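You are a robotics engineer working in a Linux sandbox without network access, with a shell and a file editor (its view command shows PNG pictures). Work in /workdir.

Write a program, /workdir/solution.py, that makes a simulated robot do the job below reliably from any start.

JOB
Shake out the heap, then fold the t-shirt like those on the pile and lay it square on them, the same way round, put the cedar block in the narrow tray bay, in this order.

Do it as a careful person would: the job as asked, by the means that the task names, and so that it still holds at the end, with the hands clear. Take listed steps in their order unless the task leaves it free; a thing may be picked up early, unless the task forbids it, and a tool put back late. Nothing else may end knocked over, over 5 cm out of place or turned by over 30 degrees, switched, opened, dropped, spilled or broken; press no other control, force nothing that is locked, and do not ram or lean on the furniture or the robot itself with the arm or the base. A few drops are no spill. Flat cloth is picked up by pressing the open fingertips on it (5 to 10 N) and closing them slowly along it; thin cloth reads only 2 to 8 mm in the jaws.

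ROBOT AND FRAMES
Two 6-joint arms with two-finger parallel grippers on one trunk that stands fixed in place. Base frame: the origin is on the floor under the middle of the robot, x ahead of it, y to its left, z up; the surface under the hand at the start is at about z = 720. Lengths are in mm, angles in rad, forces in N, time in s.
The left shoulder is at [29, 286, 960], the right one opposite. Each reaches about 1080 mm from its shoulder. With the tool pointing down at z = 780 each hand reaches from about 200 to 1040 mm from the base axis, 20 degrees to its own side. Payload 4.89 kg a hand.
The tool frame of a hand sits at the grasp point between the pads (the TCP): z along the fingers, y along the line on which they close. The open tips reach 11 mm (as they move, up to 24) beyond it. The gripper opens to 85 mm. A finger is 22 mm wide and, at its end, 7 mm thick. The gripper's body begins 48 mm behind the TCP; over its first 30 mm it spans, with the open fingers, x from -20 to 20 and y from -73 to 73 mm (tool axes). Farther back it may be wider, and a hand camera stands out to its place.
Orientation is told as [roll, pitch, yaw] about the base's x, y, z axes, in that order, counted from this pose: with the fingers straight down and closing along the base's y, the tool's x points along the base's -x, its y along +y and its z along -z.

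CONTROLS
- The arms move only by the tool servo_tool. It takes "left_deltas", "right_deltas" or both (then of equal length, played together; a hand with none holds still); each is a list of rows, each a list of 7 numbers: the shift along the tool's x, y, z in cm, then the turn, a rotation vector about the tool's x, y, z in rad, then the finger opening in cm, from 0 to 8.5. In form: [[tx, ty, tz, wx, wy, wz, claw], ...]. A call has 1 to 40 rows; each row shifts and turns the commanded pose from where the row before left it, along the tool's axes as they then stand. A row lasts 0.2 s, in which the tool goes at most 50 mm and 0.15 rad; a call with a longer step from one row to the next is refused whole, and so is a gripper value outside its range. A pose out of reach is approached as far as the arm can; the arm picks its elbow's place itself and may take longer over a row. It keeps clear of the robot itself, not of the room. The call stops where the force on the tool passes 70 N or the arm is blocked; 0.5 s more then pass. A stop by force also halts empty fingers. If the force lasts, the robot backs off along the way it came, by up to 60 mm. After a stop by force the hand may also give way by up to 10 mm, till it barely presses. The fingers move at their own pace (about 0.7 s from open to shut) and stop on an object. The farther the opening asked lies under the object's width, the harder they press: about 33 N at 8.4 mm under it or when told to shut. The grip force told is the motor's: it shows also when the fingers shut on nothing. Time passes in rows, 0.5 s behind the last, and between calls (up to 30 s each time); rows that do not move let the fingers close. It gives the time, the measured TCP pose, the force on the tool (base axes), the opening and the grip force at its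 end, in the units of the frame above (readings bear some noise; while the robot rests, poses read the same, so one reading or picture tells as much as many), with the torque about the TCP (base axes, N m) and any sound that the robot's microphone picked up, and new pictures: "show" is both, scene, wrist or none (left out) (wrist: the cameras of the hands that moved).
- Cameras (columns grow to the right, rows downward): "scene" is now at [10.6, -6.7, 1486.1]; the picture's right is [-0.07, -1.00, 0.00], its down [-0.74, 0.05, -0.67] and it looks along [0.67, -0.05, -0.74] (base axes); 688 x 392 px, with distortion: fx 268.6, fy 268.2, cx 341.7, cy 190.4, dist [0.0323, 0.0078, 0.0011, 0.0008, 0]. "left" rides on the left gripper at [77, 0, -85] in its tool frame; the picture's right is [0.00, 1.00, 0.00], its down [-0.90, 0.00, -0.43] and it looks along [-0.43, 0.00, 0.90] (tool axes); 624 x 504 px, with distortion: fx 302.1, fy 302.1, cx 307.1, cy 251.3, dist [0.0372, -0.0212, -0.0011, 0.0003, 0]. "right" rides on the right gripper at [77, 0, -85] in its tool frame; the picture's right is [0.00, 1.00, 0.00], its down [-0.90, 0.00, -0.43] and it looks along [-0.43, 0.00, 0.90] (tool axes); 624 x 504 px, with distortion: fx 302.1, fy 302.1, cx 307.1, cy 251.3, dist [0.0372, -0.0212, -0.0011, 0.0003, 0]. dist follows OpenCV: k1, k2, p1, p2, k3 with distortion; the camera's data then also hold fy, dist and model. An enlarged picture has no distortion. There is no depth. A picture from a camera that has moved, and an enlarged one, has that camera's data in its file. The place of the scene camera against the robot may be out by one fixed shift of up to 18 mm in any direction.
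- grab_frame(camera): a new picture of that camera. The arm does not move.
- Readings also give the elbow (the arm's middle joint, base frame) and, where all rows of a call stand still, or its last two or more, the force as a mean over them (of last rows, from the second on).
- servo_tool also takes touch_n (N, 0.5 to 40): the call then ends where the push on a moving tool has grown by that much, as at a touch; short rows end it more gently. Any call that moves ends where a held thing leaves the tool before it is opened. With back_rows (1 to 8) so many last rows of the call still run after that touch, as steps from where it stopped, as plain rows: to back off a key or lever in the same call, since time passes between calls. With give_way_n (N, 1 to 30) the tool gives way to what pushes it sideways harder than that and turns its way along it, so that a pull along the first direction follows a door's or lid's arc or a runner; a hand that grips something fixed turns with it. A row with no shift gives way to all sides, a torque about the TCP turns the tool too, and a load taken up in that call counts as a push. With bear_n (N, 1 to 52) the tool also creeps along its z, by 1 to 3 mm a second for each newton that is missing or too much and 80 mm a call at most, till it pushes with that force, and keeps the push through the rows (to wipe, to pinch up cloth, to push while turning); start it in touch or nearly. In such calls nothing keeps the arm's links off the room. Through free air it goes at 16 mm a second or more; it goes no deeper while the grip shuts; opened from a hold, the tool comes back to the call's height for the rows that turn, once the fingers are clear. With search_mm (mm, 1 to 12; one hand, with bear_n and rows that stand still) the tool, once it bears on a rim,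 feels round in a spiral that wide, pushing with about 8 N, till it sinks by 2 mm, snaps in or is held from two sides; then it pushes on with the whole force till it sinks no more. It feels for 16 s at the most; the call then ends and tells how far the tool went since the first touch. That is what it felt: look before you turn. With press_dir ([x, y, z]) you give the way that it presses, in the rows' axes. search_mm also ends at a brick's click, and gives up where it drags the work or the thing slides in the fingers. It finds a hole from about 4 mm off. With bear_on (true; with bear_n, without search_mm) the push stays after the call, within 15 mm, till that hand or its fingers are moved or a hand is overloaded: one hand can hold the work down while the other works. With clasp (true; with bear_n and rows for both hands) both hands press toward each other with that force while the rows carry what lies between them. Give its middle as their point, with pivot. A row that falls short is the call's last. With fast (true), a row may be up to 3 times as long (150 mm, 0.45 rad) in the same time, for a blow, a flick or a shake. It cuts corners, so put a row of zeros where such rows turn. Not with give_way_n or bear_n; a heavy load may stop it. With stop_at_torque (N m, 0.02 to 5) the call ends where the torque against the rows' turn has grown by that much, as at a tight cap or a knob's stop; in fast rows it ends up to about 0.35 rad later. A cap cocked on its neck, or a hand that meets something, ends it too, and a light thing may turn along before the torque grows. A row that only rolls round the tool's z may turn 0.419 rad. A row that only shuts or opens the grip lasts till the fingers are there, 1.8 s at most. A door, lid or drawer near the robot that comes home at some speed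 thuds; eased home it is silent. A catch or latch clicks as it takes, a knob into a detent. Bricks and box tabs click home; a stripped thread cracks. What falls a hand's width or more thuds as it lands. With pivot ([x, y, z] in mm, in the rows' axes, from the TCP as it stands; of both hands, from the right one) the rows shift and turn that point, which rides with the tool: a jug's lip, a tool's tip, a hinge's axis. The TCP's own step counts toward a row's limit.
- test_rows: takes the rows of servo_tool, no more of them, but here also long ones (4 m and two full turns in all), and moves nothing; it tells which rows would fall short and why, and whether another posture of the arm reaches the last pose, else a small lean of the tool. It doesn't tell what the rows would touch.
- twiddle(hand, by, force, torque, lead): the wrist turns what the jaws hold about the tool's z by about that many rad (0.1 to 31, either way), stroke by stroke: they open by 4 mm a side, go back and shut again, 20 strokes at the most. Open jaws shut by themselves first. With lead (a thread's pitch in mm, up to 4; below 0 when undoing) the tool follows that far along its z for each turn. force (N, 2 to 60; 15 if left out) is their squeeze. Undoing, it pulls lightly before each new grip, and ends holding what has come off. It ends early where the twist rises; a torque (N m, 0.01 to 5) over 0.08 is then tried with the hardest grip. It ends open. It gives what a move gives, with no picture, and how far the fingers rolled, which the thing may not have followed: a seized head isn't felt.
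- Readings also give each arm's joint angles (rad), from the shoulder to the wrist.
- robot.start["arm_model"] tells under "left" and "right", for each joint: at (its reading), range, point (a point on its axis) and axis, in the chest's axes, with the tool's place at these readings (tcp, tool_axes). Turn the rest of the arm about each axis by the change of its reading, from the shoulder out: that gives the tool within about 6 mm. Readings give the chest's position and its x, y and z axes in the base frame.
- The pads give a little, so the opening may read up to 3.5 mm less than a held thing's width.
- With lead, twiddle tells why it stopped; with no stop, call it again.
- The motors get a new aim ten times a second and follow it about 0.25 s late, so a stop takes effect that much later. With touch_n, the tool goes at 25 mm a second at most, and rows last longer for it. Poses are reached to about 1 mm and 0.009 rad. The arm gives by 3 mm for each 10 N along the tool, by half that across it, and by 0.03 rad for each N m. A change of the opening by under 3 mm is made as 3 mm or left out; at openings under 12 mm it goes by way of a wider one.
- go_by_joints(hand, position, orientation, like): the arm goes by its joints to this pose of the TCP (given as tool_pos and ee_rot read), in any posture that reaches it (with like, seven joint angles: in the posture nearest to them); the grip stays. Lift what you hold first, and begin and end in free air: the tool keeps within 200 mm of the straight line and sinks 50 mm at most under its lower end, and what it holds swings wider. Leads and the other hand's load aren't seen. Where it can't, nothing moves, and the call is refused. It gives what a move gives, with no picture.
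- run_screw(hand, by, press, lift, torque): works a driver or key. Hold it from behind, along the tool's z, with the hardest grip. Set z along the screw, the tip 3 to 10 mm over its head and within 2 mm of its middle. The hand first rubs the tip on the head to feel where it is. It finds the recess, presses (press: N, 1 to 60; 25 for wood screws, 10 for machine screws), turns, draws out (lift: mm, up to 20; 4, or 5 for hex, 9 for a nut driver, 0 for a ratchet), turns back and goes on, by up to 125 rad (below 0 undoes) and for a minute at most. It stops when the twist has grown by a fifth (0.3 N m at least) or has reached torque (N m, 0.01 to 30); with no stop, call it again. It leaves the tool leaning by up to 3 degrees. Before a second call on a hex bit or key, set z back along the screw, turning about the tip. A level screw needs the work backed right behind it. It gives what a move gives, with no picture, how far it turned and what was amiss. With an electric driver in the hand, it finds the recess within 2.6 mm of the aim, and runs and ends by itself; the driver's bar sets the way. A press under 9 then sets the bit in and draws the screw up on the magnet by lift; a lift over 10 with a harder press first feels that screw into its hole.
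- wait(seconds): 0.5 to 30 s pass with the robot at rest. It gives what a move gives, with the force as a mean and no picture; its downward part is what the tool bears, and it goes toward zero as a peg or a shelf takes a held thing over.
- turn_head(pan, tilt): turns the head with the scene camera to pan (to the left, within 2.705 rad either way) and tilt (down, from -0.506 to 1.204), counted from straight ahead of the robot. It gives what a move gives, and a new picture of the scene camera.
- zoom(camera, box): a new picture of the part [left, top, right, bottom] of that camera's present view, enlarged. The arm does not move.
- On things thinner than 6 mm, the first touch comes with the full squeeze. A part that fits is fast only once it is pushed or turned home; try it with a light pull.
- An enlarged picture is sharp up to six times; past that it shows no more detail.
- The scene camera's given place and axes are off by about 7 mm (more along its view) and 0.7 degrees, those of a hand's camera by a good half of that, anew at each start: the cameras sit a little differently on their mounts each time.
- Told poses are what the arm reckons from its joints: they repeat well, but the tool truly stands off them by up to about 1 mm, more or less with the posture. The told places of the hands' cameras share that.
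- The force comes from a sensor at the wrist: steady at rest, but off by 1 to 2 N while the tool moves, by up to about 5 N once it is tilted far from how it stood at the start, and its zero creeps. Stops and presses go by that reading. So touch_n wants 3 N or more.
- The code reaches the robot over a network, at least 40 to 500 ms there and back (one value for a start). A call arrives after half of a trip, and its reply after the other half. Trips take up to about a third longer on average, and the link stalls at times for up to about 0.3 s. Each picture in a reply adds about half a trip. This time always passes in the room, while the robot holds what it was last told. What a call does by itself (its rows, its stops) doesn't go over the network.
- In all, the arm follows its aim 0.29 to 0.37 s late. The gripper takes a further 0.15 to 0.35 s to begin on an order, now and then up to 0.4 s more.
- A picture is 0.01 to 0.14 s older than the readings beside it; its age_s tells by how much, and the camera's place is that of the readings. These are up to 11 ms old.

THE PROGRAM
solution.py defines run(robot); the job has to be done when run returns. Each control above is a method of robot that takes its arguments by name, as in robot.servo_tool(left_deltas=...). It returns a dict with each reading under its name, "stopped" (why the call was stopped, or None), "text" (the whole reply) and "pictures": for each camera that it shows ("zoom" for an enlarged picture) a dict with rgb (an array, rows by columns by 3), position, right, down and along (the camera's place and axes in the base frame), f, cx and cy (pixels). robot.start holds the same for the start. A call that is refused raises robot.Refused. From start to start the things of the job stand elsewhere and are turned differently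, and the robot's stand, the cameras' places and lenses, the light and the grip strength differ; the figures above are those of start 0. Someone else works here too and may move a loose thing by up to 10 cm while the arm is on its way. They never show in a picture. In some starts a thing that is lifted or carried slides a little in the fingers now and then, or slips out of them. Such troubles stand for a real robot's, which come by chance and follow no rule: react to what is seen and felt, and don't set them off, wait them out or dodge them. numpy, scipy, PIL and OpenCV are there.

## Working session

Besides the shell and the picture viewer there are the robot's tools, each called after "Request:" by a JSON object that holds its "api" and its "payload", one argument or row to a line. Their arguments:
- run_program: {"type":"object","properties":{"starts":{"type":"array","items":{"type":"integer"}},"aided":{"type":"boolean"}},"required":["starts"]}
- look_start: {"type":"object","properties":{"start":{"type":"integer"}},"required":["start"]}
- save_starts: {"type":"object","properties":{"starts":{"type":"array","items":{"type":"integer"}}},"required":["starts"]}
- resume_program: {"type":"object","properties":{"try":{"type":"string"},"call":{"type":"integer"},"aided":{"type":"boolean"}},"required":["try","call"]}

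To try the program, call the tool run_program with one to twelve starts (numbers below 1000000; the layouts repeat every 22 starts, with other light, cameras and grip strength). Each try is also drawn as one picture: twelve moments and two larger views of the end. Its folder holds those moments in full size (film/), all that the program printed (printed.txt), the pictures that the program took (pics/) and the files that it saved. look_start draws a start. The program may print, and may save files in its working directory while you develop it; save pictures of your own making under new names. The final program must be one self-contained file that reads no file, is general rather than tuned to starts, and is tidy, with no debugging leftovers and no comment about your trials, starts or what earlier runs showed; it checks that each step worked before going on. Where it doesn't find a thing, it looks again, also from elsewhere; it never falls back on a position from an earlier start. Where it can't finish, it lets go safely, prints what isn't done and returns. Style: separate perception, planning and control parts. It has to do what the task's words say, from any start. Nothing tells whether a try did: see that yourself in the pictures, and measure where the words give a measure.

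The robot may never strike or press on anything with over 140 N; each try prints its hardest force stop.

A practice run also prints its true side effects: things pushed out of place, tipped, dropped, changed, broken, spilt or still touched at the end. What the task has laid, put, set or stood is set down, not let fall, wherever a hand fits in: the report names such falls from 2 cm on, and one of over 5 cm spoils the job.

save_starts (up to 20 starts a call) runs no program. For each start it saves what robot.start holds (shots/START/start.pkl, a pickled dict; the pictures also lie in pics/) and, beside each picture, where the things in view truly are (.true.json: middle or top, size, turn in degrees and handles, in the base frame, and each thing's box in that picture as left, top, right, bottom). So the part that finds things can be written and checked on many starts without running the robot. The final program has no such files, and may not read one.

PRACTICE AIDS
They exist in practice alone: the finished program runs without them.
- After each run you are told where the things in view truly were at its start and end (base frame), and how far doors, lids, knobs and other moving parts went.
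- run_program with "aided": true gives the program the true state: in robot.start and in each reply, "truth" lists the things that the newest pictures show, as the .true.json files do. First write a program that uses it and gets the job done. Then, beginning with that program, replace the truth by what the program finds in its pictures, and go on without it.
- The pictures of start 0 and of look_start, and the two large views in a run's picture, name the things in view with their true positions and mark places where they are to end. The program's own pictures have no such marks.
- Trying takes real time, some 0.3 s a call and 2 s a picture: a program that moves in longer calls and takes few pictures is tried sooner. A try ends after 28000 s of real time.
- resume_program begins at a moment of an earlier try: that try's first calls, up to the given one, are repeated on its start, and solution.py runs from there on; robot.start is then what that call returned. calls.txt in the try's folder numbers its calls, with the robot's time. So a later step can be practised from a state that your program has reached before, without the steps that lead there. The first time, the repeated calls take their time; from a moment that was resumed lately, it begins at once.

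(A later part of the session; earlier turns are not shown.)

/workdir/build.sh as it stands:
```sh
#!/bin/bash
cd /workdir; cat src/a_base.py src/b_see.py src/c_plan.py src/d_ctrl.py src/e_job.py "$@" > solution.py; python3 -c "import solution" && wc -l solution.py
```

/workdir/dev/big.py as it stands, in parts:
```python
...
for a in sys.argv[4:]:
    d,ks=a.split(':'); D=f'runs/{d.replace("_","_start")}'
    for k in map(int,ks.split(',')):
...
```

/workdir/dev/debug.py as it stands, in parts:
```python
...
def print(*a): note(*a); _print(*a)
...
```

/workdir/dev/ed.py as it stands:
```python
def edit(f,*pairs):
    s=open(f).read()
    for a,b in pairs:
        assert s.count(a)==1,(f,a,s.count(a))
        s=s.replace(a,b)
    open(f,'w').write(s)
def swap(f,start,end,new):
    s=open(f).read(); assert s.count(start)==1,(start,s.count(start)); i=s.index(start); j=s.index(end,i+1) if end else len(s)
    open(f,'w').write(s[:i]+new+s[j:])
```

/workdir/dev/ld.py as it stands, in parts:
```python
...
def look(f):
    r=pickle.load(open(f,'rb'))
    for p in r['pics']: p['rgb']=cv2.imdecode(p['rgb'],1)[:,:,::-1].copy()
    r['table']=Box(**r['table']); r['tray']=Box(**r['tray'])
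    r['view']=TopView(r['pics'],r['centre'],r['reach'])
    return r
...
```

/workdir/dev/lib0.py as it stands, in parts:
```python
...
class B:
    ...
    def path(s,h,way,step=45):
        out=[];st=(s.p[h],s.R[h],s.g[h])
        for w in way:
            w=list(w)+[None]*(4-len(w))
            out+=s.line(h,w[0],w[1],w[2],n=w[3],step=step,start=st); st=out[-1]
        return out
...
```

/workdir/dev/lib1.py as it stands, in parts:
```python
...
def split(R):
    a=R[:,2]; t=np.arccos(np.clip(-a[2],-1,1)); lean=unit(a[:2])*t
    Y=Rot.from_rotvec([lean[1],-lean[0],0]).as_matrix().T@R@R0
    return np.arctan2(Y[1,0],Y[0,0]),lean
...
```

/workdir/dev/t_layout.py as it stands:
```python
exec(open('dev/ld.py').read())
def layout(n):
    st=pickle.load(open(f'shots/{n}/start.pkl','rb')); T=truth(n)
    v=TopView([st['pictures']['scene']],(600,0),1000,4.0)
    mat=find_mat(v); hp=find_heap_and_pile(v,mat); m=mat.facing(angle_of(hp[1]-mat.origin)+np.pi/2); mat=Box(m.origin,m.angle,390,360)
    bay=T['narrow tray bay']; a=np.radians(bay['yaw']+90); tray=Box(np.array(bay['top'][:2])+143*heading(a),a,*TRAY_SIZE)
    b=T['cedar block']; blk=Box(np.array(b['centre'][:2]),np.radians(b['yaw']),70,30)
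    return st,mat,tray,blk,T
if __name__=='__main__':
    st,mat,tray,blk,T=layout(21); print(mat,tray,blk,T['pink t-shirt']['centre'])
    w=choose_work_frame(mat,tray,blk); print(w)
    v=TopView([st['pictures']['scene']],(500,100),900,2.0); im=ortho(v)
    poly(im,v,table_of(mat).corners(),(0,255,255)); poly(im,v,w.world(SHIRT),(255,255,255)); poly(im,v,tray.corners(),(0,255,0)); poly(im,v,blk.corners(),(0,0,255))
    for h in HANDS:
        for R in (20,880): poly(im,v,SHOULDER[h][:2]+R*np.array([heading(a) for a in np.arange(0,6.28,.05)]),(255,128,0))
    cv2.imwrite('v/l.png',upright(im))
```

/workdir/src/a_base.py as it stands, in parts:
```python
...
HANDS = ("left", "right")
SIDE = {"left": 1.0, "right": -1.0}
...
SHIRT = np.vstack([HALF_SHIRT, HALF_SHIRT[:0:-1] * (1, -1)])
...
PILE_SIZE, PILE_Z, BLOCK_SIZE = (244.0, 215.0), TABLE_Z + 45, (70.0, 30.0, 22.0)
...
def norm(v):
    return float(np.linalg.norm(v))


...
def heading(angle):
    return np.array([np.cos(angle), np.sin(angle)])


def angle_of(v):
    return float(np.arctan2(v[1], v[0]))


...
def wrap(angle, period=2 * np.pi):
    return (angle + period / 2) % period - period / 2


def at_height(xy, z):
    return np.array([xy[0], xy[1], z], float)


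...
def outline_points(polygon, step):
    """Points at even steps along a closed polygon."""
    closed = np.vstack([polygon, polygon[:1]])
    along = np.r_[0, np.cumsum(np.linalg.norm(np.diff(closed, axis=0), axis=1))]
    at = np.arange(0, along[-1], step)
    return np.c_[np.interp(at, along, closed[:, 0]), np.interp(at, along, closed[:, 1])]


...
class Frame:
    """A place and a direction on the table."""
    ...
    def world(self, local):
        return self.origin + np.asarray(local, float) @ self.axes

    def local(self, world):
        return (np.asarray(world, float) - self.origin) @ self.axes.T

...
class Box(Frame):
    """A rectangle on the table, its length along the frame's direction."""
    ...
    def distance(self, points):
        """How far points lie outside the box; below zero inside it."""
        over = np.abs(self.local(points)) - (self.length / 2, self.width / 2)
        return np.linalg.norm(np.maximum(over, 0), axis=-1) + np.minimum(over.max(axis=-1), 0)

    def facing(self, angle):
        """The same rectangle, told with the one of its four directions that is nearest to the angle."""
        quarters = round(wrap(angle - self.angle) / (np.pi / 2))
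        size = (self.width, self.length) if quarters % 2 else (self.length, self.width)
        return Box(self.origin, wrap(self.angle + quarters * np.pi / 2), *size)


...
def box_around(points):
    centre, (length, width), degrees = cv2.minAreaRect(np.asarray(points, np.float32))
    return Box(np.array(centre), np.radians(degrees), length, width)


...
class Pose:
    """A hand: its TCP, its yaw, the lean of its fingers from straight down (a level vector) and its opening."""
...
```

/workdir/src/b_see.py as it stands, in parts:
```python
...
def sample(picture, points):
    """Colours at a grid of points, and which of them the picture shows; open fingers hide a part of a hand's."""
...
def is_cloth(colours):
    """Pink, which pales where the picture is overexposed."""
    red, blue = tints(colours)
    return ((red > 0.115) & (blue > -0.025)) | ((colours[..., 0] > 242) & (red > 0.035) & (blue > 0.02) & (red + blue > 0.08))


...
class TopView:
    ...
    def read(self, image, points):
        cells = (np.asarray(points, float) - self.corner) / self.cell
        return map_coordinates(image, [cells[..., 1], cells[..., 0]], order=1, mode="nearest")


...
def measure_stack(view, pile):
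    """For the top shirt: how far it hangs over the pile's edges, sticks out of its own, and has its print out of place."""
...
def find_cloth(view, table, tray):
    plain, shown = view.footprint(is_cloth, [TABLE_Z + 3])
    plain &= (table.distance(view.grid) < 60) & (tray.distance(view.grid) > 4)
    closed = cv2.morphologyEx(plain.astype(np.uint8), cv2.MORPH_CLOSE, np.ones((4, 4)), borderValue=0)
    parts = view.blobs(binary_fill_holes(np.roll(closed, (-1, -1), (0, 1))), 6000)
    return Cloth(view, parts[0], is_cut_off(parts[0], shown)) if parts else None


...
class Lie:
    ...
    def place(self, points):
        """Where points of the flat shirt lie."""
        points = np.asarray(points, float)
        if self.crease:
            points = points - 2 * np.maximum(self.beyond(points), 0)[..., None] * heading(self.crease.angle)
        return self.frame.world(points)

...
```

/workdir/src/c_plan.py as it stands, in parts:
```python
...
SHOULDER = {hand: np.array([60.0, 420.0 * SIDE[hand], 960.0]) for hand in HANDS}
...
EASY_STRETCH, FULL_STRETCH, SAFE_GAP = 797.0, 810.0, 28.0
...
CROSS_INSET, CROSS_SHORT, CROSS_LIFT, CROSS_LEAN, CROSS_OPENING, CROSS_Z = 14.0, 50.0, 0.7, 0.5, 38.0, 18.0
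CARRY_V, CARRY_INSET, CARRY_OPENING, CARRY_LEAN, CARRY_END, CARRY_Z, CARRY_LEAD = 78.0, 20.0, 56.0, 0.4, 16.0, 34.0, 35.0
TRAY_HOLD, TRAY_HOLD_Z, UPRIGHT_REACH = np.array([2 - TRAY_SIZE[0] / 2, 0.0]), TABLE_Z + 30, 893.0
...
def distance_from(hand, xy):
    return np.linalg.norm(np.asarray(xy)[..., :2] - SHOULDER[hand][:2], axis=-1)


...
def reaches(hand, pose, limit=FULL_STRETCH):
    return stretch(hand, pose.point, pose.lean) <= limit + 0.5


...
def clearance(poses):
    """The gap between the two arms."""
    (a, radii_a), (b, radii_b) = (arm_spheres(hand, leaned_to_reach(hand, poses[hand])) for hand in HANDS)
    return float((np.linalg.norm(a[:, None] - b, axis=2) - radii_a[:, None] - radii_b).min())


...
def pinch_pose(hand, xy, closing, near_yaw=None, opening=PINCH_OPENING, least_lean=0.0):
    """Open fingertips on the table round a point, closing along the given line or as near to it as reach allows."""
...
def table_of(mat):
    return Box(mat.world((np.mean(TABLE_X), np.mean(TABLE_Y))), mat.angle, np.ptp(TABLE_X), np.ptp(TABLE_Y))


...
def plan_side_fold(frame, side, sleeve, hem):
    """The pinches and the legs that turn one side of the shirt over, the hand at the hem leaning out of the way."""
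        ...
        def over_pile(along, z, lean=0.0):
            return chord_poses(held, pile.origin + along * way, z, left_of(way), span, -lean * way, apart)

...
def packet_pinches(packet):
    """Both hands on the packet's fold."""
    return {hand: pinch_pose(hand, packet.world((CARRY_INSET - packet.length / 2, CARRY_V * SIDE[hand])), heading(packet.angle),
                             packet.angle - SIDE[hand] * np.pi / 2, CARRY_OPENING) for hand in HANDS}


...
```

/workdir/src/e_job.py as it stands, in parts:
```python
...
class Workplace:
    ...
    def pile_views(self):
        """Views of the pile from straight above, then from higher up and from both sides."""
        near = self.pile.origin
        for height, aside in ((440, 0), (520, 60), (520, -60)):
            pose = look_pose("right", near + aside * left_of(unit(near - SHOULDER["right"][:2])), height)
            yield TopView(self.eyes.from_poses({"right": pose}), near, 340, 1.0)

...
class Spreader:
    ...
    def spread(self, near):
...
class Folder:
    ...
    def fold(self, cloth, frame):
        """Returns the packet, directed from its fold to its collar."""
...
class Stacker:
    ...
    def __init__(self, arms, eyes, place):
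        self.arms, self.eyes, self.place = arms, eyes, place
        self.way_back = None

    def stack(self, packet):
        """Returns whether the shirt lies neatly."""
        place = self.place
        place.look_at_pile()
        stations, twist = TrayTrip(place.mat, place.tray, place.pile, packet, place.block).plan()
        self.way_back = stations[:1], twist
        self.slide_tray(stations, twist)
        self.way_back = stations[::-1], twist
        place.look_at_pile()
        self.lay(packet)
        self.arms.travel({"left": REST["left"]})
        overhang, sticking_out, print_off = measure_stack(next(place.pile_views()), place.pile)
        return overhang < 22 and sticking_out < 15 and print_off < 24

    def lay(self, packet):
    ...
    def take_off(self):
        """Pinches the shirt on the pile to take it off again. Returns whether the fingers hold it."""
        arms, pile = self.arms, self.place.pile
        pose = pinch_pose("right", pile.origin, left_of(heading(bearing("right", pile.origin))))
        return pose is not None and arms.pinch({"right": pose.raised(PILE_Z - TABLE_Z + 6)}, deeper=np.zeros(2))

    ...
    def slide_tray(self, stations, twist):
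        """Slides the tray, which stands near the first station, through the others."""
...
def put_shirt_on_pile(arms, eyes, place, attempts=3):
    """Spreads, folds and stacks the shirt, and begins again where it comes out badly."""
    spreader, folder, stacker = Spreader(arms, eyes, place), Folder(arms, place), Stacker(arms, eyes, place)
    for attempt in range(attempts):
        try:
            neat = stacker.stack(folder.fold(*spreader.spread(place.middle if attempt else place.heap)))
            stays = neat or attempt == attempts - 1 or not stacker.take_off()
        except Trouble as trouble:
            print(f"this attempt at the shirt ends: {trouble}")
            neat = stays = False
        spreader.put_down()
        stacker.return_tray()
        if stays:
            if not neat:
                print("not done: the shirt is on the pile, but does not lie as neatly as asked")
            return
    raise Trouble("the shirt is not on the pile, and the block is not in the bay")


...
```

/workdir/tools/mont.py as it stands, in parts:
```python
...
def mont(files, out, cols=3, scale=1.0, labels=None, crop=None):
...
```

View /workdir/v/l.png

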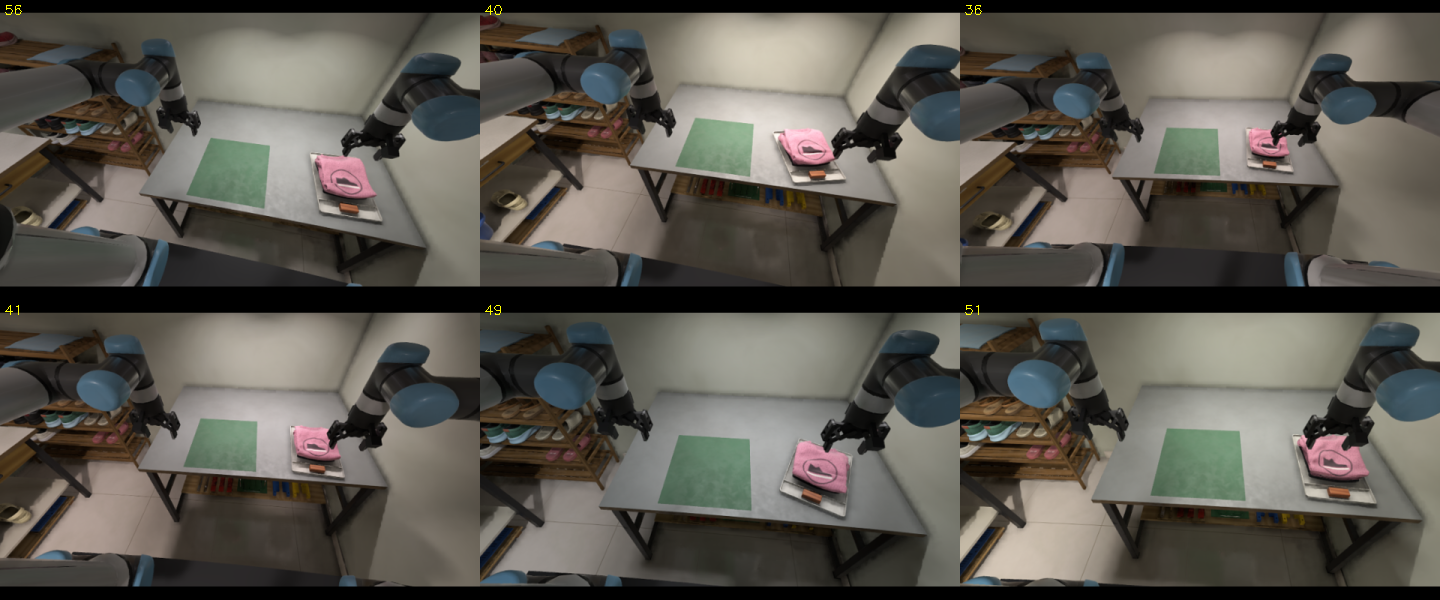

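```bash
cd /workdir && cat > dev/height.py <<'E'
# usage: height.py RUN_START:look ...  plane-sweep height maps
exec(open('dev/ld.py').read())
def sweep(pics,frame,zs,R=(170,150),cell=1.5):
    U,V=np.meshgrid(-np.arange(-R[0],R[0],cell),-np.arange(-R[1],R[1],cell),indexing='ij'); W=frame.world(np.dstack([U,V])); S=[];C=[]
    for z in zs:
        L=[]
        for p in pics:
            c=sample(p,np.dstack([W,np.full(U.shape,float(z))]))[0]; g=np.log(c[...,1].astype(np.float32)+5); g=cv2.GaussianBlur(g,(0,0),.7)-cv2.GaussianBlur(g,(0,0),4); L.append(g)
        B=lambda x:cv2.GaussianBlur(x,(0,0),4.0)
        S.append(np.mean([B(a*b)/np.sqrt(B(a*a)*B(b*b)+1e-9) for i,a in enumerate(L) for b in L[:i]],0)); C.append(c)
    S=np.array(S); k=S.argmax(0); H=np.array(zs)[k].astype(np.float32); col=np.take_along_axis(np.array(C),k[None,...,None],0)[0]
    return cv2.medianBlur(H,5),col,S.max(0)
def show(H,col,z0):
    m=binary_fill_holes(is_cloth(col)); h=cv2.applyColorMap(np.clip((H-z0)*5,0,255).astype(np.uint8),cv2.COLORMAP_TURBO); h[~m]=0
    core=cv2.erode(m.astype(np.uint8),np.ones((21,21)))>0
    return np.vstack([col[:,:,::-1],h]),np.percentile(H[core]-z0,[5,50,95,99.5]).round()
if __name__=='__main__':
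    ims=[];labs=[]
    for a in sys.argv[1:]:
        d,k=a.split(':'); D=f'runs/{d.replace("_","_start")}'
        if k[0]=='h':
            r=look(f'{D}/high{int(k[1:]):02d}.pkl'); F=Box(**r['pile']); z0=PILE_Z; zs=np.arange(720,830,1.5)
        else:
            r=look(f'{D}/look{int(k):02d}.pkl'); c=find_cloth(r['view'],r['table'],r['tray']); F=box_around(c.points).facing(0); z0=720; zs=np.arange(718,785,1.5)
        H,col,q=sweep(r['pics'],F,zs,(max(170,F.length/2+30),150)); im,p=show(H,col,z0); print(a,p); ims.append(im); labs.append(a)
    mont(ims,'v/l.png',7,1.0,labs)
E
python3 dev/height.py 019_41:9 019_40:16 019_36:10 019_49:11 019_52:11 019_56:12 019_45:12; cp v/l.png v/b.png; python3 dev/height.py 019_41:8 019_40:15 019_36:9 019_49:10 019_52:10 019_56:11 019_45:11; python3 -c "
import cv2,numpy as np
a,b=cv2.imread('v/b.png'),cv2.imread('v/l.png'); w=min(a.shape[1],b.shape[1]); cv2.imwrite('v/l.png',np.vstack([a[:,:w],b[:,:w]]))"
```

```text
019_41:9 [19. 25. 38. 64.]
019_40:16 [18. 30. 40. 55.]
019_36:10 [19. 30. 44. 64.]
019_49:11 [13. 30. 42. 58.]
019_52:11 [12. 25. 38. 52.]
019_56:12 [13. 30. 42. 60.]
019_45:12 [16. 25. 36. 62.]
019_41:8 [ 4. 12. 36. 61.]
019_40:15 [ 4. 13. 30. 52.]
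019_36:9 [ 4. 13. 34. 64.]
019_49:10 [ 4. 13. 38. 62.]
019_52:10 [ 4. 13. 26. 49.]
019_56:11 [ 2. 12. 40. 62.]
019_45:11 [ 2. 12. 34. 64.]
```

View /workdir/v/l.png

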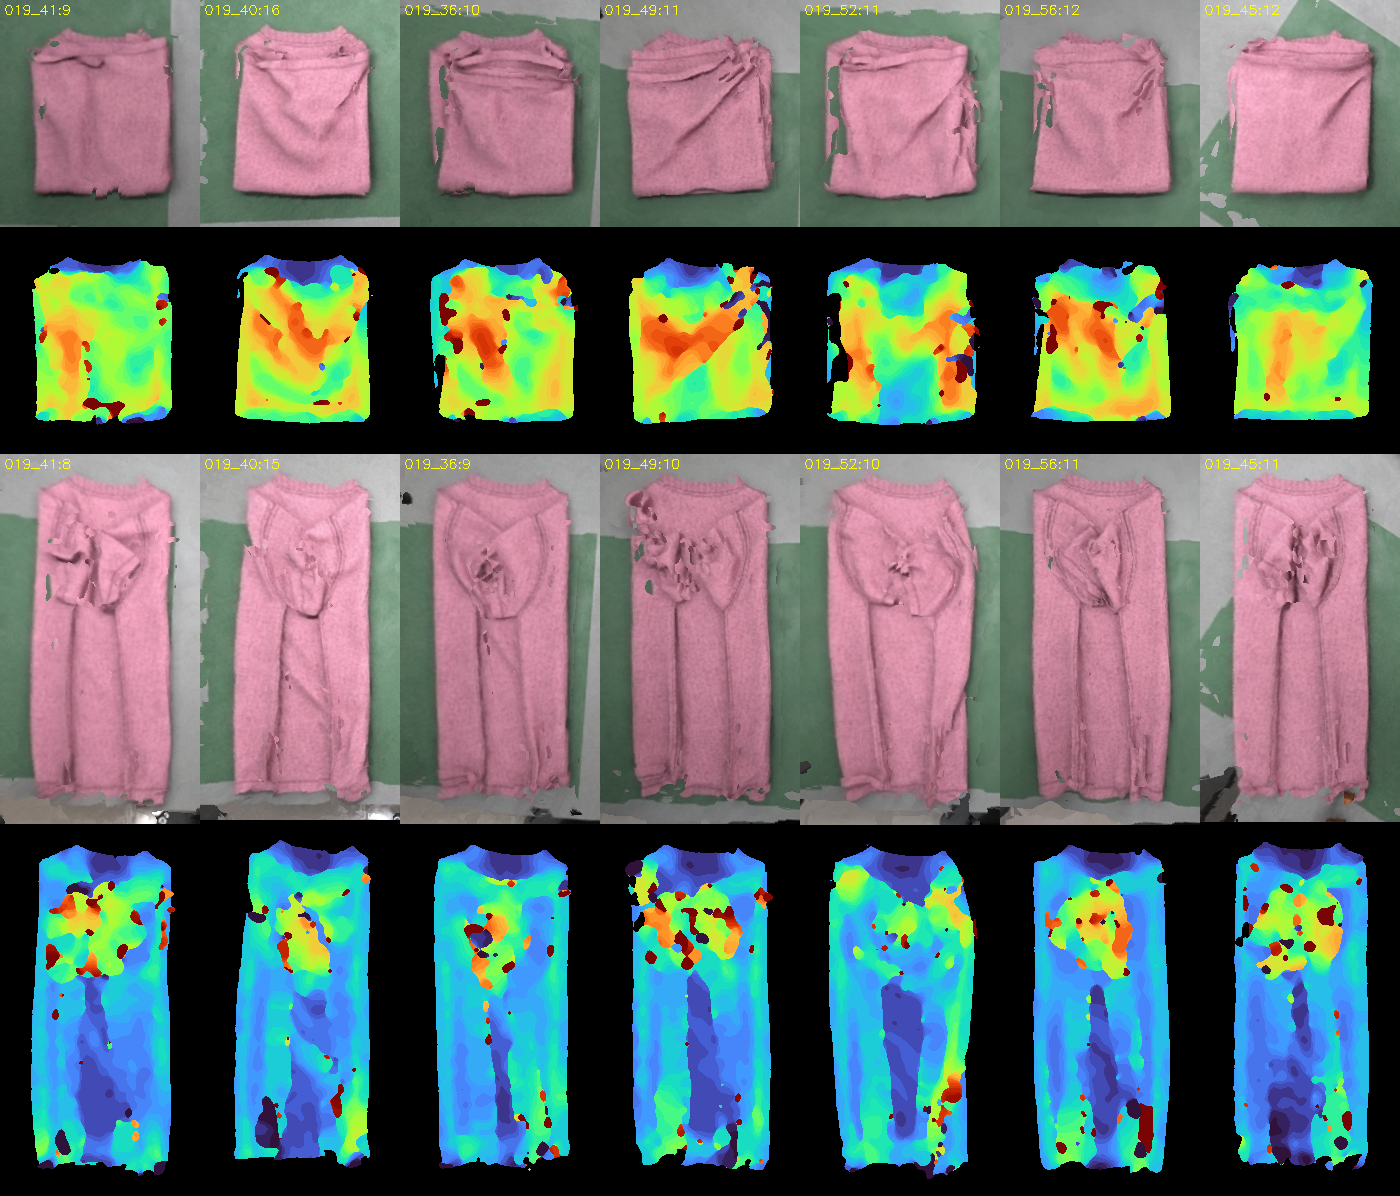

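```bash
cd /workdir && grep -h "look" runs/014_start*/log.txt | awk '$4>155' | awk '{print $4,$6,$8}' | tr '\n' ';'; cat > /tmp/e.py <<'E'
import sys; sys.path.insert(0,'dev')
from ed import *
edit('src/c_plan.py',('78.0, 20.0, 56.0, 0.4, 16.0, 34.0, 35.0','78.0, 20.0, 56.0, 0.4, 27.0, 34.0, 35.0'))
edit('src/e_job.py',
('''        self.way_back = None

    def stack''','''        self.home = self.way_back = None

    def stack'''),
('''        self.way_back = stations[:1], twist
        self.slide_tray(stations, twist)
        self.way_back = stations[::-1], twist
''','''        if self.home is None or norm(self.home.origin - place.tray.origin) > 35:
            self.home = place.tray
        home = replace(self.home, angle=place.tray.angle + wrap(self.home.angle - place.tray.angle))
        self.way_back = [home], twist
        self.slide_tray(stations, twist)
        self.way_back = stations[:0:-1] + [home], twist
'''))
E
python3 /tmp/e.py; sed -n '/def plan_lay/,/^def packet_pinches/p' src/c_plan.py | head -20
```

```text
170 0.93 24;168 0.93 27;165 0.90 36;162 0.88 26;161 0.89 31;165 0.91 32;167 0.92 30;166 0.91 26;167 0.92 26;159 0.85 26;160 0.87 30;170 0.92 34;def plan_lay(held, pile, length):
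    """Legs that lift a packet by its fold, trail it over the pile's collar end and lay it down, and their price."""
    way, span = -heading(pile.angle), norm(held["left"].xy - held["right"].xy) + 3
    start, chord = (held["left"].xy + held["right"].xy) / 2, unit(held["left"].xy - held["right"].xy)
    top, plans = PILE_Z + length + 40, []
    for apart in (0.0, 0.15, 0.3):
        def over_pile(along, z, lean=0.0):
            return chord_poses(held, pile.origin + along * way, z, left_of(way), span, -lean * way, apart)

        end = length / 2 - CARRY_END
        ends = (over_pile(end, PILE_Z + CARRY_Z, lean) for lean in np.linspace(CARRY_LEAN, 0, 5))
        down = next((poses for poses in ends if all(reaches(hand, poses[hand], EASY_STRETCH) for hand in HANDS)),
                    over_pile(end, PILE_Z + CARRY_Z))
        legs = [chord_poses(held, start - along * left_of(chord), z, chord, span, apart=apart * share)
                for along, z, share in ((45, TABLE_Z + 150, 0.5), (70, top, 1))]
        legs += [over_pile(-length / 2 - CARRY_LEAD, top), over_pile(-length / 2, PILE_Z + length), down]
        gap = way_clearance(held, legs)
        if gap > -5 and all(reaches(hand, leaned_to_reach(hand, leg[hand], most=1.0)) for leg in legs for hand in HANDS):
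            plans.append((1000 * apart + 40 * max(12 - gap, 0), legs))
    return min(plans, key=lambda plan: plan[0]) if plans else (np.inf, None)
```

```bash
cd /workdir && cat > /tmp/e.py <<'E'
import sys; sys.path.insert(0,'dev')
from ed import *
edit('src/c_plan.py',('over_pile(-length / 2, PILE_Z + length), down]','over_pile(-length / 2 - 6, PILE_Z + length), down]'))
edit('src/e_job.py',
('''        """Returns whether the shirt lies neatly."""''','''        """Returns the shirt's worst flaw on the pile, as a share of what is allowed."""'''),
('''        overhang, sticking_out, print_off = measure_stack(next(place.pile_views()), place.pile)
        return overhang < 22 and sticking_out < 15 and print_off < 24
''','''        return float(np.max(np.divide(measure_stack(next(place.pile_views()), place.pile), (25, 15, 28))))
'''),
('''            neat = stacker.stack(folder.fold(*spreader.spread(place.middle if attempt else place.heap)))
            stays = neat or attempt == attempts - 1 or not stacker.take_off()
''','''            flaw = stacker.stack(folder.fold(*spreader.spread(place.middle if attempt else place.heap)))
            stays = flaw < (1.0 if attempt else 0.87) or attempt == attempts - 1 or not stacker.take_off()
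'''),
('''            neat = stays = False
''','''            flaw, stays = np.inf, False
'''),
('''            if not neat:
''','''            if flaw >= 1:
'''))
E
python3 /tmp/e.py; cat > /tmp/t.py <<'E'
src=open('dev/t_layout.py').read(); exec(src[:src.index("if __name__")])
st,mat,tray,blk,T=layout(21); table=table_of(mat)
print('L',mat.local(SHOULDER['left'][:2]).round(),'R',mat.local(SHOULDER['right'][:2]).round(),'blk',mat.local(blk.origin).round(),'tray',mat.local(tray.origin).round())
for lean in (0,.3,.6,1.0,1.3):
    print(lean,[max(d for d in range(700,1200,5) if reaches('left',Pose(at_height(SHOULDER['left'][:2]+d*heading(-.8),z),0,lean*heading(-.8)),EASY_STRETCH) or d==700) for z in (742,850,1040,1200,1275)])
REAL=SHIRT*(1,1); REAL[:,1]=np.clip(REAL[:,1],-228,228); rim=outline_points(REAL,20)
for deg in (60,70,80,90,100):
  for y in (170,200,230,280,330):
    for x in range(-60,200,10):
        up=heading(mat.angle+np.radians(deg)); mid=mat.world((x,y-230*np.sin(np.radians(deg))))
        f=Frame(mid+230*up,angle_of(-up))
        if table.distance(f.world(rim)).max()<-12: break
    e=f.world(rim)
    def side(s):
        try:
            p,legs=plan_side_fold(f,s,f.world((140,s*205)),f.world((440,s*160))); return 'ok gap%d lean%.1f/%.1f'%(min(map(clearance,legs)),norm(p['left'].lean),norm(legs[-1]['left'].lean))
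        except Trouble: return 'no'
    out=[]
    for sh in (0,90):
        strip=Box(f.world((230,-sh)),f.angle+np.pi,470,205)
        poses={h:pinch_pose(h,strip.world((-221,78*SIDE[h])),up,strip.angle-SIDE[h]*np.pi/2,CROSS_OPENING) for h in HANDS}
        pk=packet_pinches(Box(strip.world((117,0)),strip.angle,238,205))
        out.append(' | sh%d hem %s end %d pk %s'%(sh,poses['left'] and 'gap%d lean%.1f'%(clearance(poses),norm(poses['left'].lean)),distance_from('left',strip.world((185,78))),pk['left'] and 'gap%d lean%.1f'%(clearance(pk),norm(pk['left'].lean))))
    print(deg,y,x,'tab%d blk%d tray%d'%(table.distance(e).max(),blk.distance(e).min(),tray.distance(e).min()),side(-1),side(1),*out)
E
python3 /tmp/t.py
```

```text
L [-986.  151.] R [-398. -449.] blk [-145.  252.] tray [  14. -553.]
0 [905, 895, 840, 745, 700]
0.3 [970, 965, 920, 840, 785]
0.6 [1020, 1025, 995, 925, 880]
1.0 [1045, 1060, 1055, 1010, 980]
1.3 [1025, 1055, 1065, 1040, 1015]
60 170 50 tab-20 blk54 tray121 ok gap120 lean0.0/1.0 no  | sh0 hem gap5 lean0.1 end 1061 pk gap98 lean0.4  | sh90 hem gap10 lean0.0 end 985 pk gap40 lean0.0
60 200 50 tab-20 blk35 tray151 ok gap119 lean0.0/1.0 no  | sh0 hem gap8 lean0.0 end 1062 pk gap96 lean0.4  | sh90 hem gap18 lean0.0 end 987 pk gap40 lean0.0
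60 230 50 tab-20 blk22 tray181 ok gap46 lean0.3/0.4 no  | sh0 hem gap9 lean0.0 end 1064 pk gap95 lean0.4  | sh90 hem gap24 lean0.0 end 990 pk gap43 lean0.0
60 280 50 tab-20 blk4 tray230 ok gap47 lean0.5/0.6 no  | sh0 hem gap19 lean0.0 end 1068 pk gap95 lean0.4  | sh90 hem gap34 lean0.0 end 998 pk gap46 lean0.0
60 330 50 tab-20 blk16 tray280 ok gap98 lean0.1/1.0 no  | sh0 hem gap28 lean0.0 end 1076 pk gap97 lean0.4  | sh90 hem gap41 lean0.0 end 1008 pk gap51 lean0.0
70 170 20 tab-12 blk66 tray117 ok gap132 lean0.0/0.5 no  | sh0 hem gap-14 lean0.2 end 996 pk gap48 lean0.2  | sh90 hem gap-20 lean0.0 end 912 pk gap22 lean0.0
70 200 20 tab-12 blk40 tray146 ok gap130 lean0.0/0.5 no  | sh0 hem gap-13 lean0.1 end 996 pk gap50 lean0.2  | sh90 hem gap-9 lean0.0 end 913 pk gap26 lean0.0
70 230 20 tab-12 blk11 tray176 ok gap127 lean0.0/0.5 no  | sh0 hem gap-10 lean0.1 end 998 pk gap53 lean0.2  | sh90 hem gap0 lean0.0 end 916 pk gap30 lean0.0
70 280 20 tab-12 blk-7 tray226 ok gap124 lean0.0/0.5 no  | sh0 hem gap-3 lean0.0 end 1002 pk gap56 lean0.2  | sh90 hem gap10 lean0.0 end 922 pk gap36 lean0.0
70 330 20 tab-12 blk-3 tray276 ok gap121 lean0.0/0.5 no  | sh0 hem gap6 lean0.0 end 1009 pk gap60 lean0.2  | sh90 hem gap19 lean0.0 end 931 pk gap40 lean0.0
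80 170 0 tab-21 blk66 tray128 ok gap144 lean0.0/0.3 no  | sh0 hem gap-7 lean0.3 end 941 pk gap9 lean0.1  | sh90 hem gap-53 lean0.0 end 852 pk gap5 lean0.0
80 200 0 tab-21 blk39 tray158 ok gap142 lean0.0/0.3 no  | sh0 hem gap-15 lean0.2 end 941 pk gap12 lean0.1  | sh90 hem gap-42 lean0.0 end 853 pk gap9 lean0.0
80 230 0 tab-21 blk13 tray188 ok gap140 lean0.0/0.3 no  | sh0 hem gap-21 lean0.2 end 942 pk gap15 lean0.1  | sh90 hem gap-32 lean0.0 end 855 pk gap13 lean0.0
80 280 0 tab-21 blk-5 tray237 ok gap136 lean0.0/0.3 no  | sh0 hem gap-20 lean0.1 end 946 pk gap19 lean0.1  | sh90 hem gap-16 lean0.0 end 860 pk gap19 lean0.0
80 330 0 tab-21 blk-1 tray287 ok gap132 lean0.0/0.3 no  | sh0 hem gap-14 lean0.0 end 953 pk gap23 lean0.1  | sh90 hem gap-3 lean0.0 end 868 pk gap25 lean0.0
90 170 10 tab-14 blk75 tray120 ok gap202 lean0.0/0.3 no  | sh0 hem gap47 lean0.6 end 918 pk gap-7 lean0.2  | sh90 hem gap-48 lean0.2 end 828 pk gap-16 lean0.0
90 200 10 tab-14 blk49 tray149 ok gap202 lean0.0/0.2 no  | sh0 hem gap37 lean0.5 end 918 pk gap-5 lean0.1  | sh90 hem gap-57 lean0.1 end 828 pk gap-11 lean0.0
90 230 10 tab-14 blk21 tray179 ok gap202 lean0.0/0.2 no  | sh0 hem gap28 lean0.5 end 918 pk gap-2 lean0.1  | sh90 hem gap-59 lean0.0 end 828 pk gap-6 lean0.0
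90 280 10 tab-14 blk-12 tray229 ok gap201 lean0.0/0.2 no  | sh0 hem gap11 lean0.4 end 921 pk gap2 lean0.1  | sh90 hem gap-48 lean0.0 end 832 pk gap1 lean0.0
90 330 10 tab-14 blk-9 tray279 ok gap144 lean0.0/0.2 no  | sh0 hem gap-1 lean0.3 end 927 pk gap8 lean0.1  | sh90 hem gap-35 lean0.0 end 838 pk gap6 lean0.0
100 170 30 tab-20 blk77 tray103 ok gap193 lean0.0/0.3 no  | sh0 hem None end 908 pk gap-2 lean0.3  | sh90 hem gap18 lean0.5 end 820 pk gap-43 lean0.0
100 200 30 tab-20 blk53 tray133 ok gap199 lean0.0/0.3 no  | sh0 hem None end 907 pk gap-5 lean0.2  | sh90 hem gap19 lean0.4 end 818 pk gap-36 lean0.0
100 230 30 tab-20 blk29 tray162 ok gap201 lean0.0/0.3 no  | sh0 hem None end 907 pk gap-8 lean0.2  | sh90 hem gap12 lean0.4 end 818 pk gap-31 lean0.0
100 280 30 tab-20 blk-4 tray212 ok gap202 lean0.0/0.3 no  | sh0 hem None end 909 pk gap-7 lean0.2  | sh90 hem gap-18 lean0.3 end 820 pk gap-22 lean0.0
100 330 30 tab-20 blk-11 tray262 ok gap202 lean0.0/0.3 no  | sh0 hem gap48 lean0.6 end 915 pk gap-4 lean0.2  | sh90 hem gap-36 lean0.2 end 825 pk gap-14 lean0.0
```

```bash
cd /workdir && ls && cat build.sh && wc -l src/*.py && cat dev/mockall.sh && cat dev/var1.py
```

```text
build.sh
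dev
pics
runs
shots
solution.py
src
start0
tools
v
#!/bin/bash
cd /workdir; cat src/a_base.py src/b_see.py src/c_plan.py src/d_ctrl.py src/e_job.py "$@" > solution.py; python3 -c "import solution" && wc -l solution.py
  174 src/a_base.py
  462 src/b_see.py
  421 src/c_plan.py
  211 src/d_ctrl.py
  623 src/e_job.py
 1891 total
#!/bin/bash
cd /workdir
(timeout 560 python3 dev/mock.py 0 1 2 3 4 5 6 7 8 9 10 > /tmp/m1.txt 2>&1 &  timeout 560 python3 dev/mock.py 11 12 13 14 15 16 17 18 19 20 21 > /tmp/m2.txt 2>&1; wait); cat /tmp/m1.txt /tmp/m2.txt | cut -c1-300 | uniq | tail -80

def _variant(robot):
    Spreader.ROUNDS=10
    put_shirt_on_pile.__defaults__=(2,)
```

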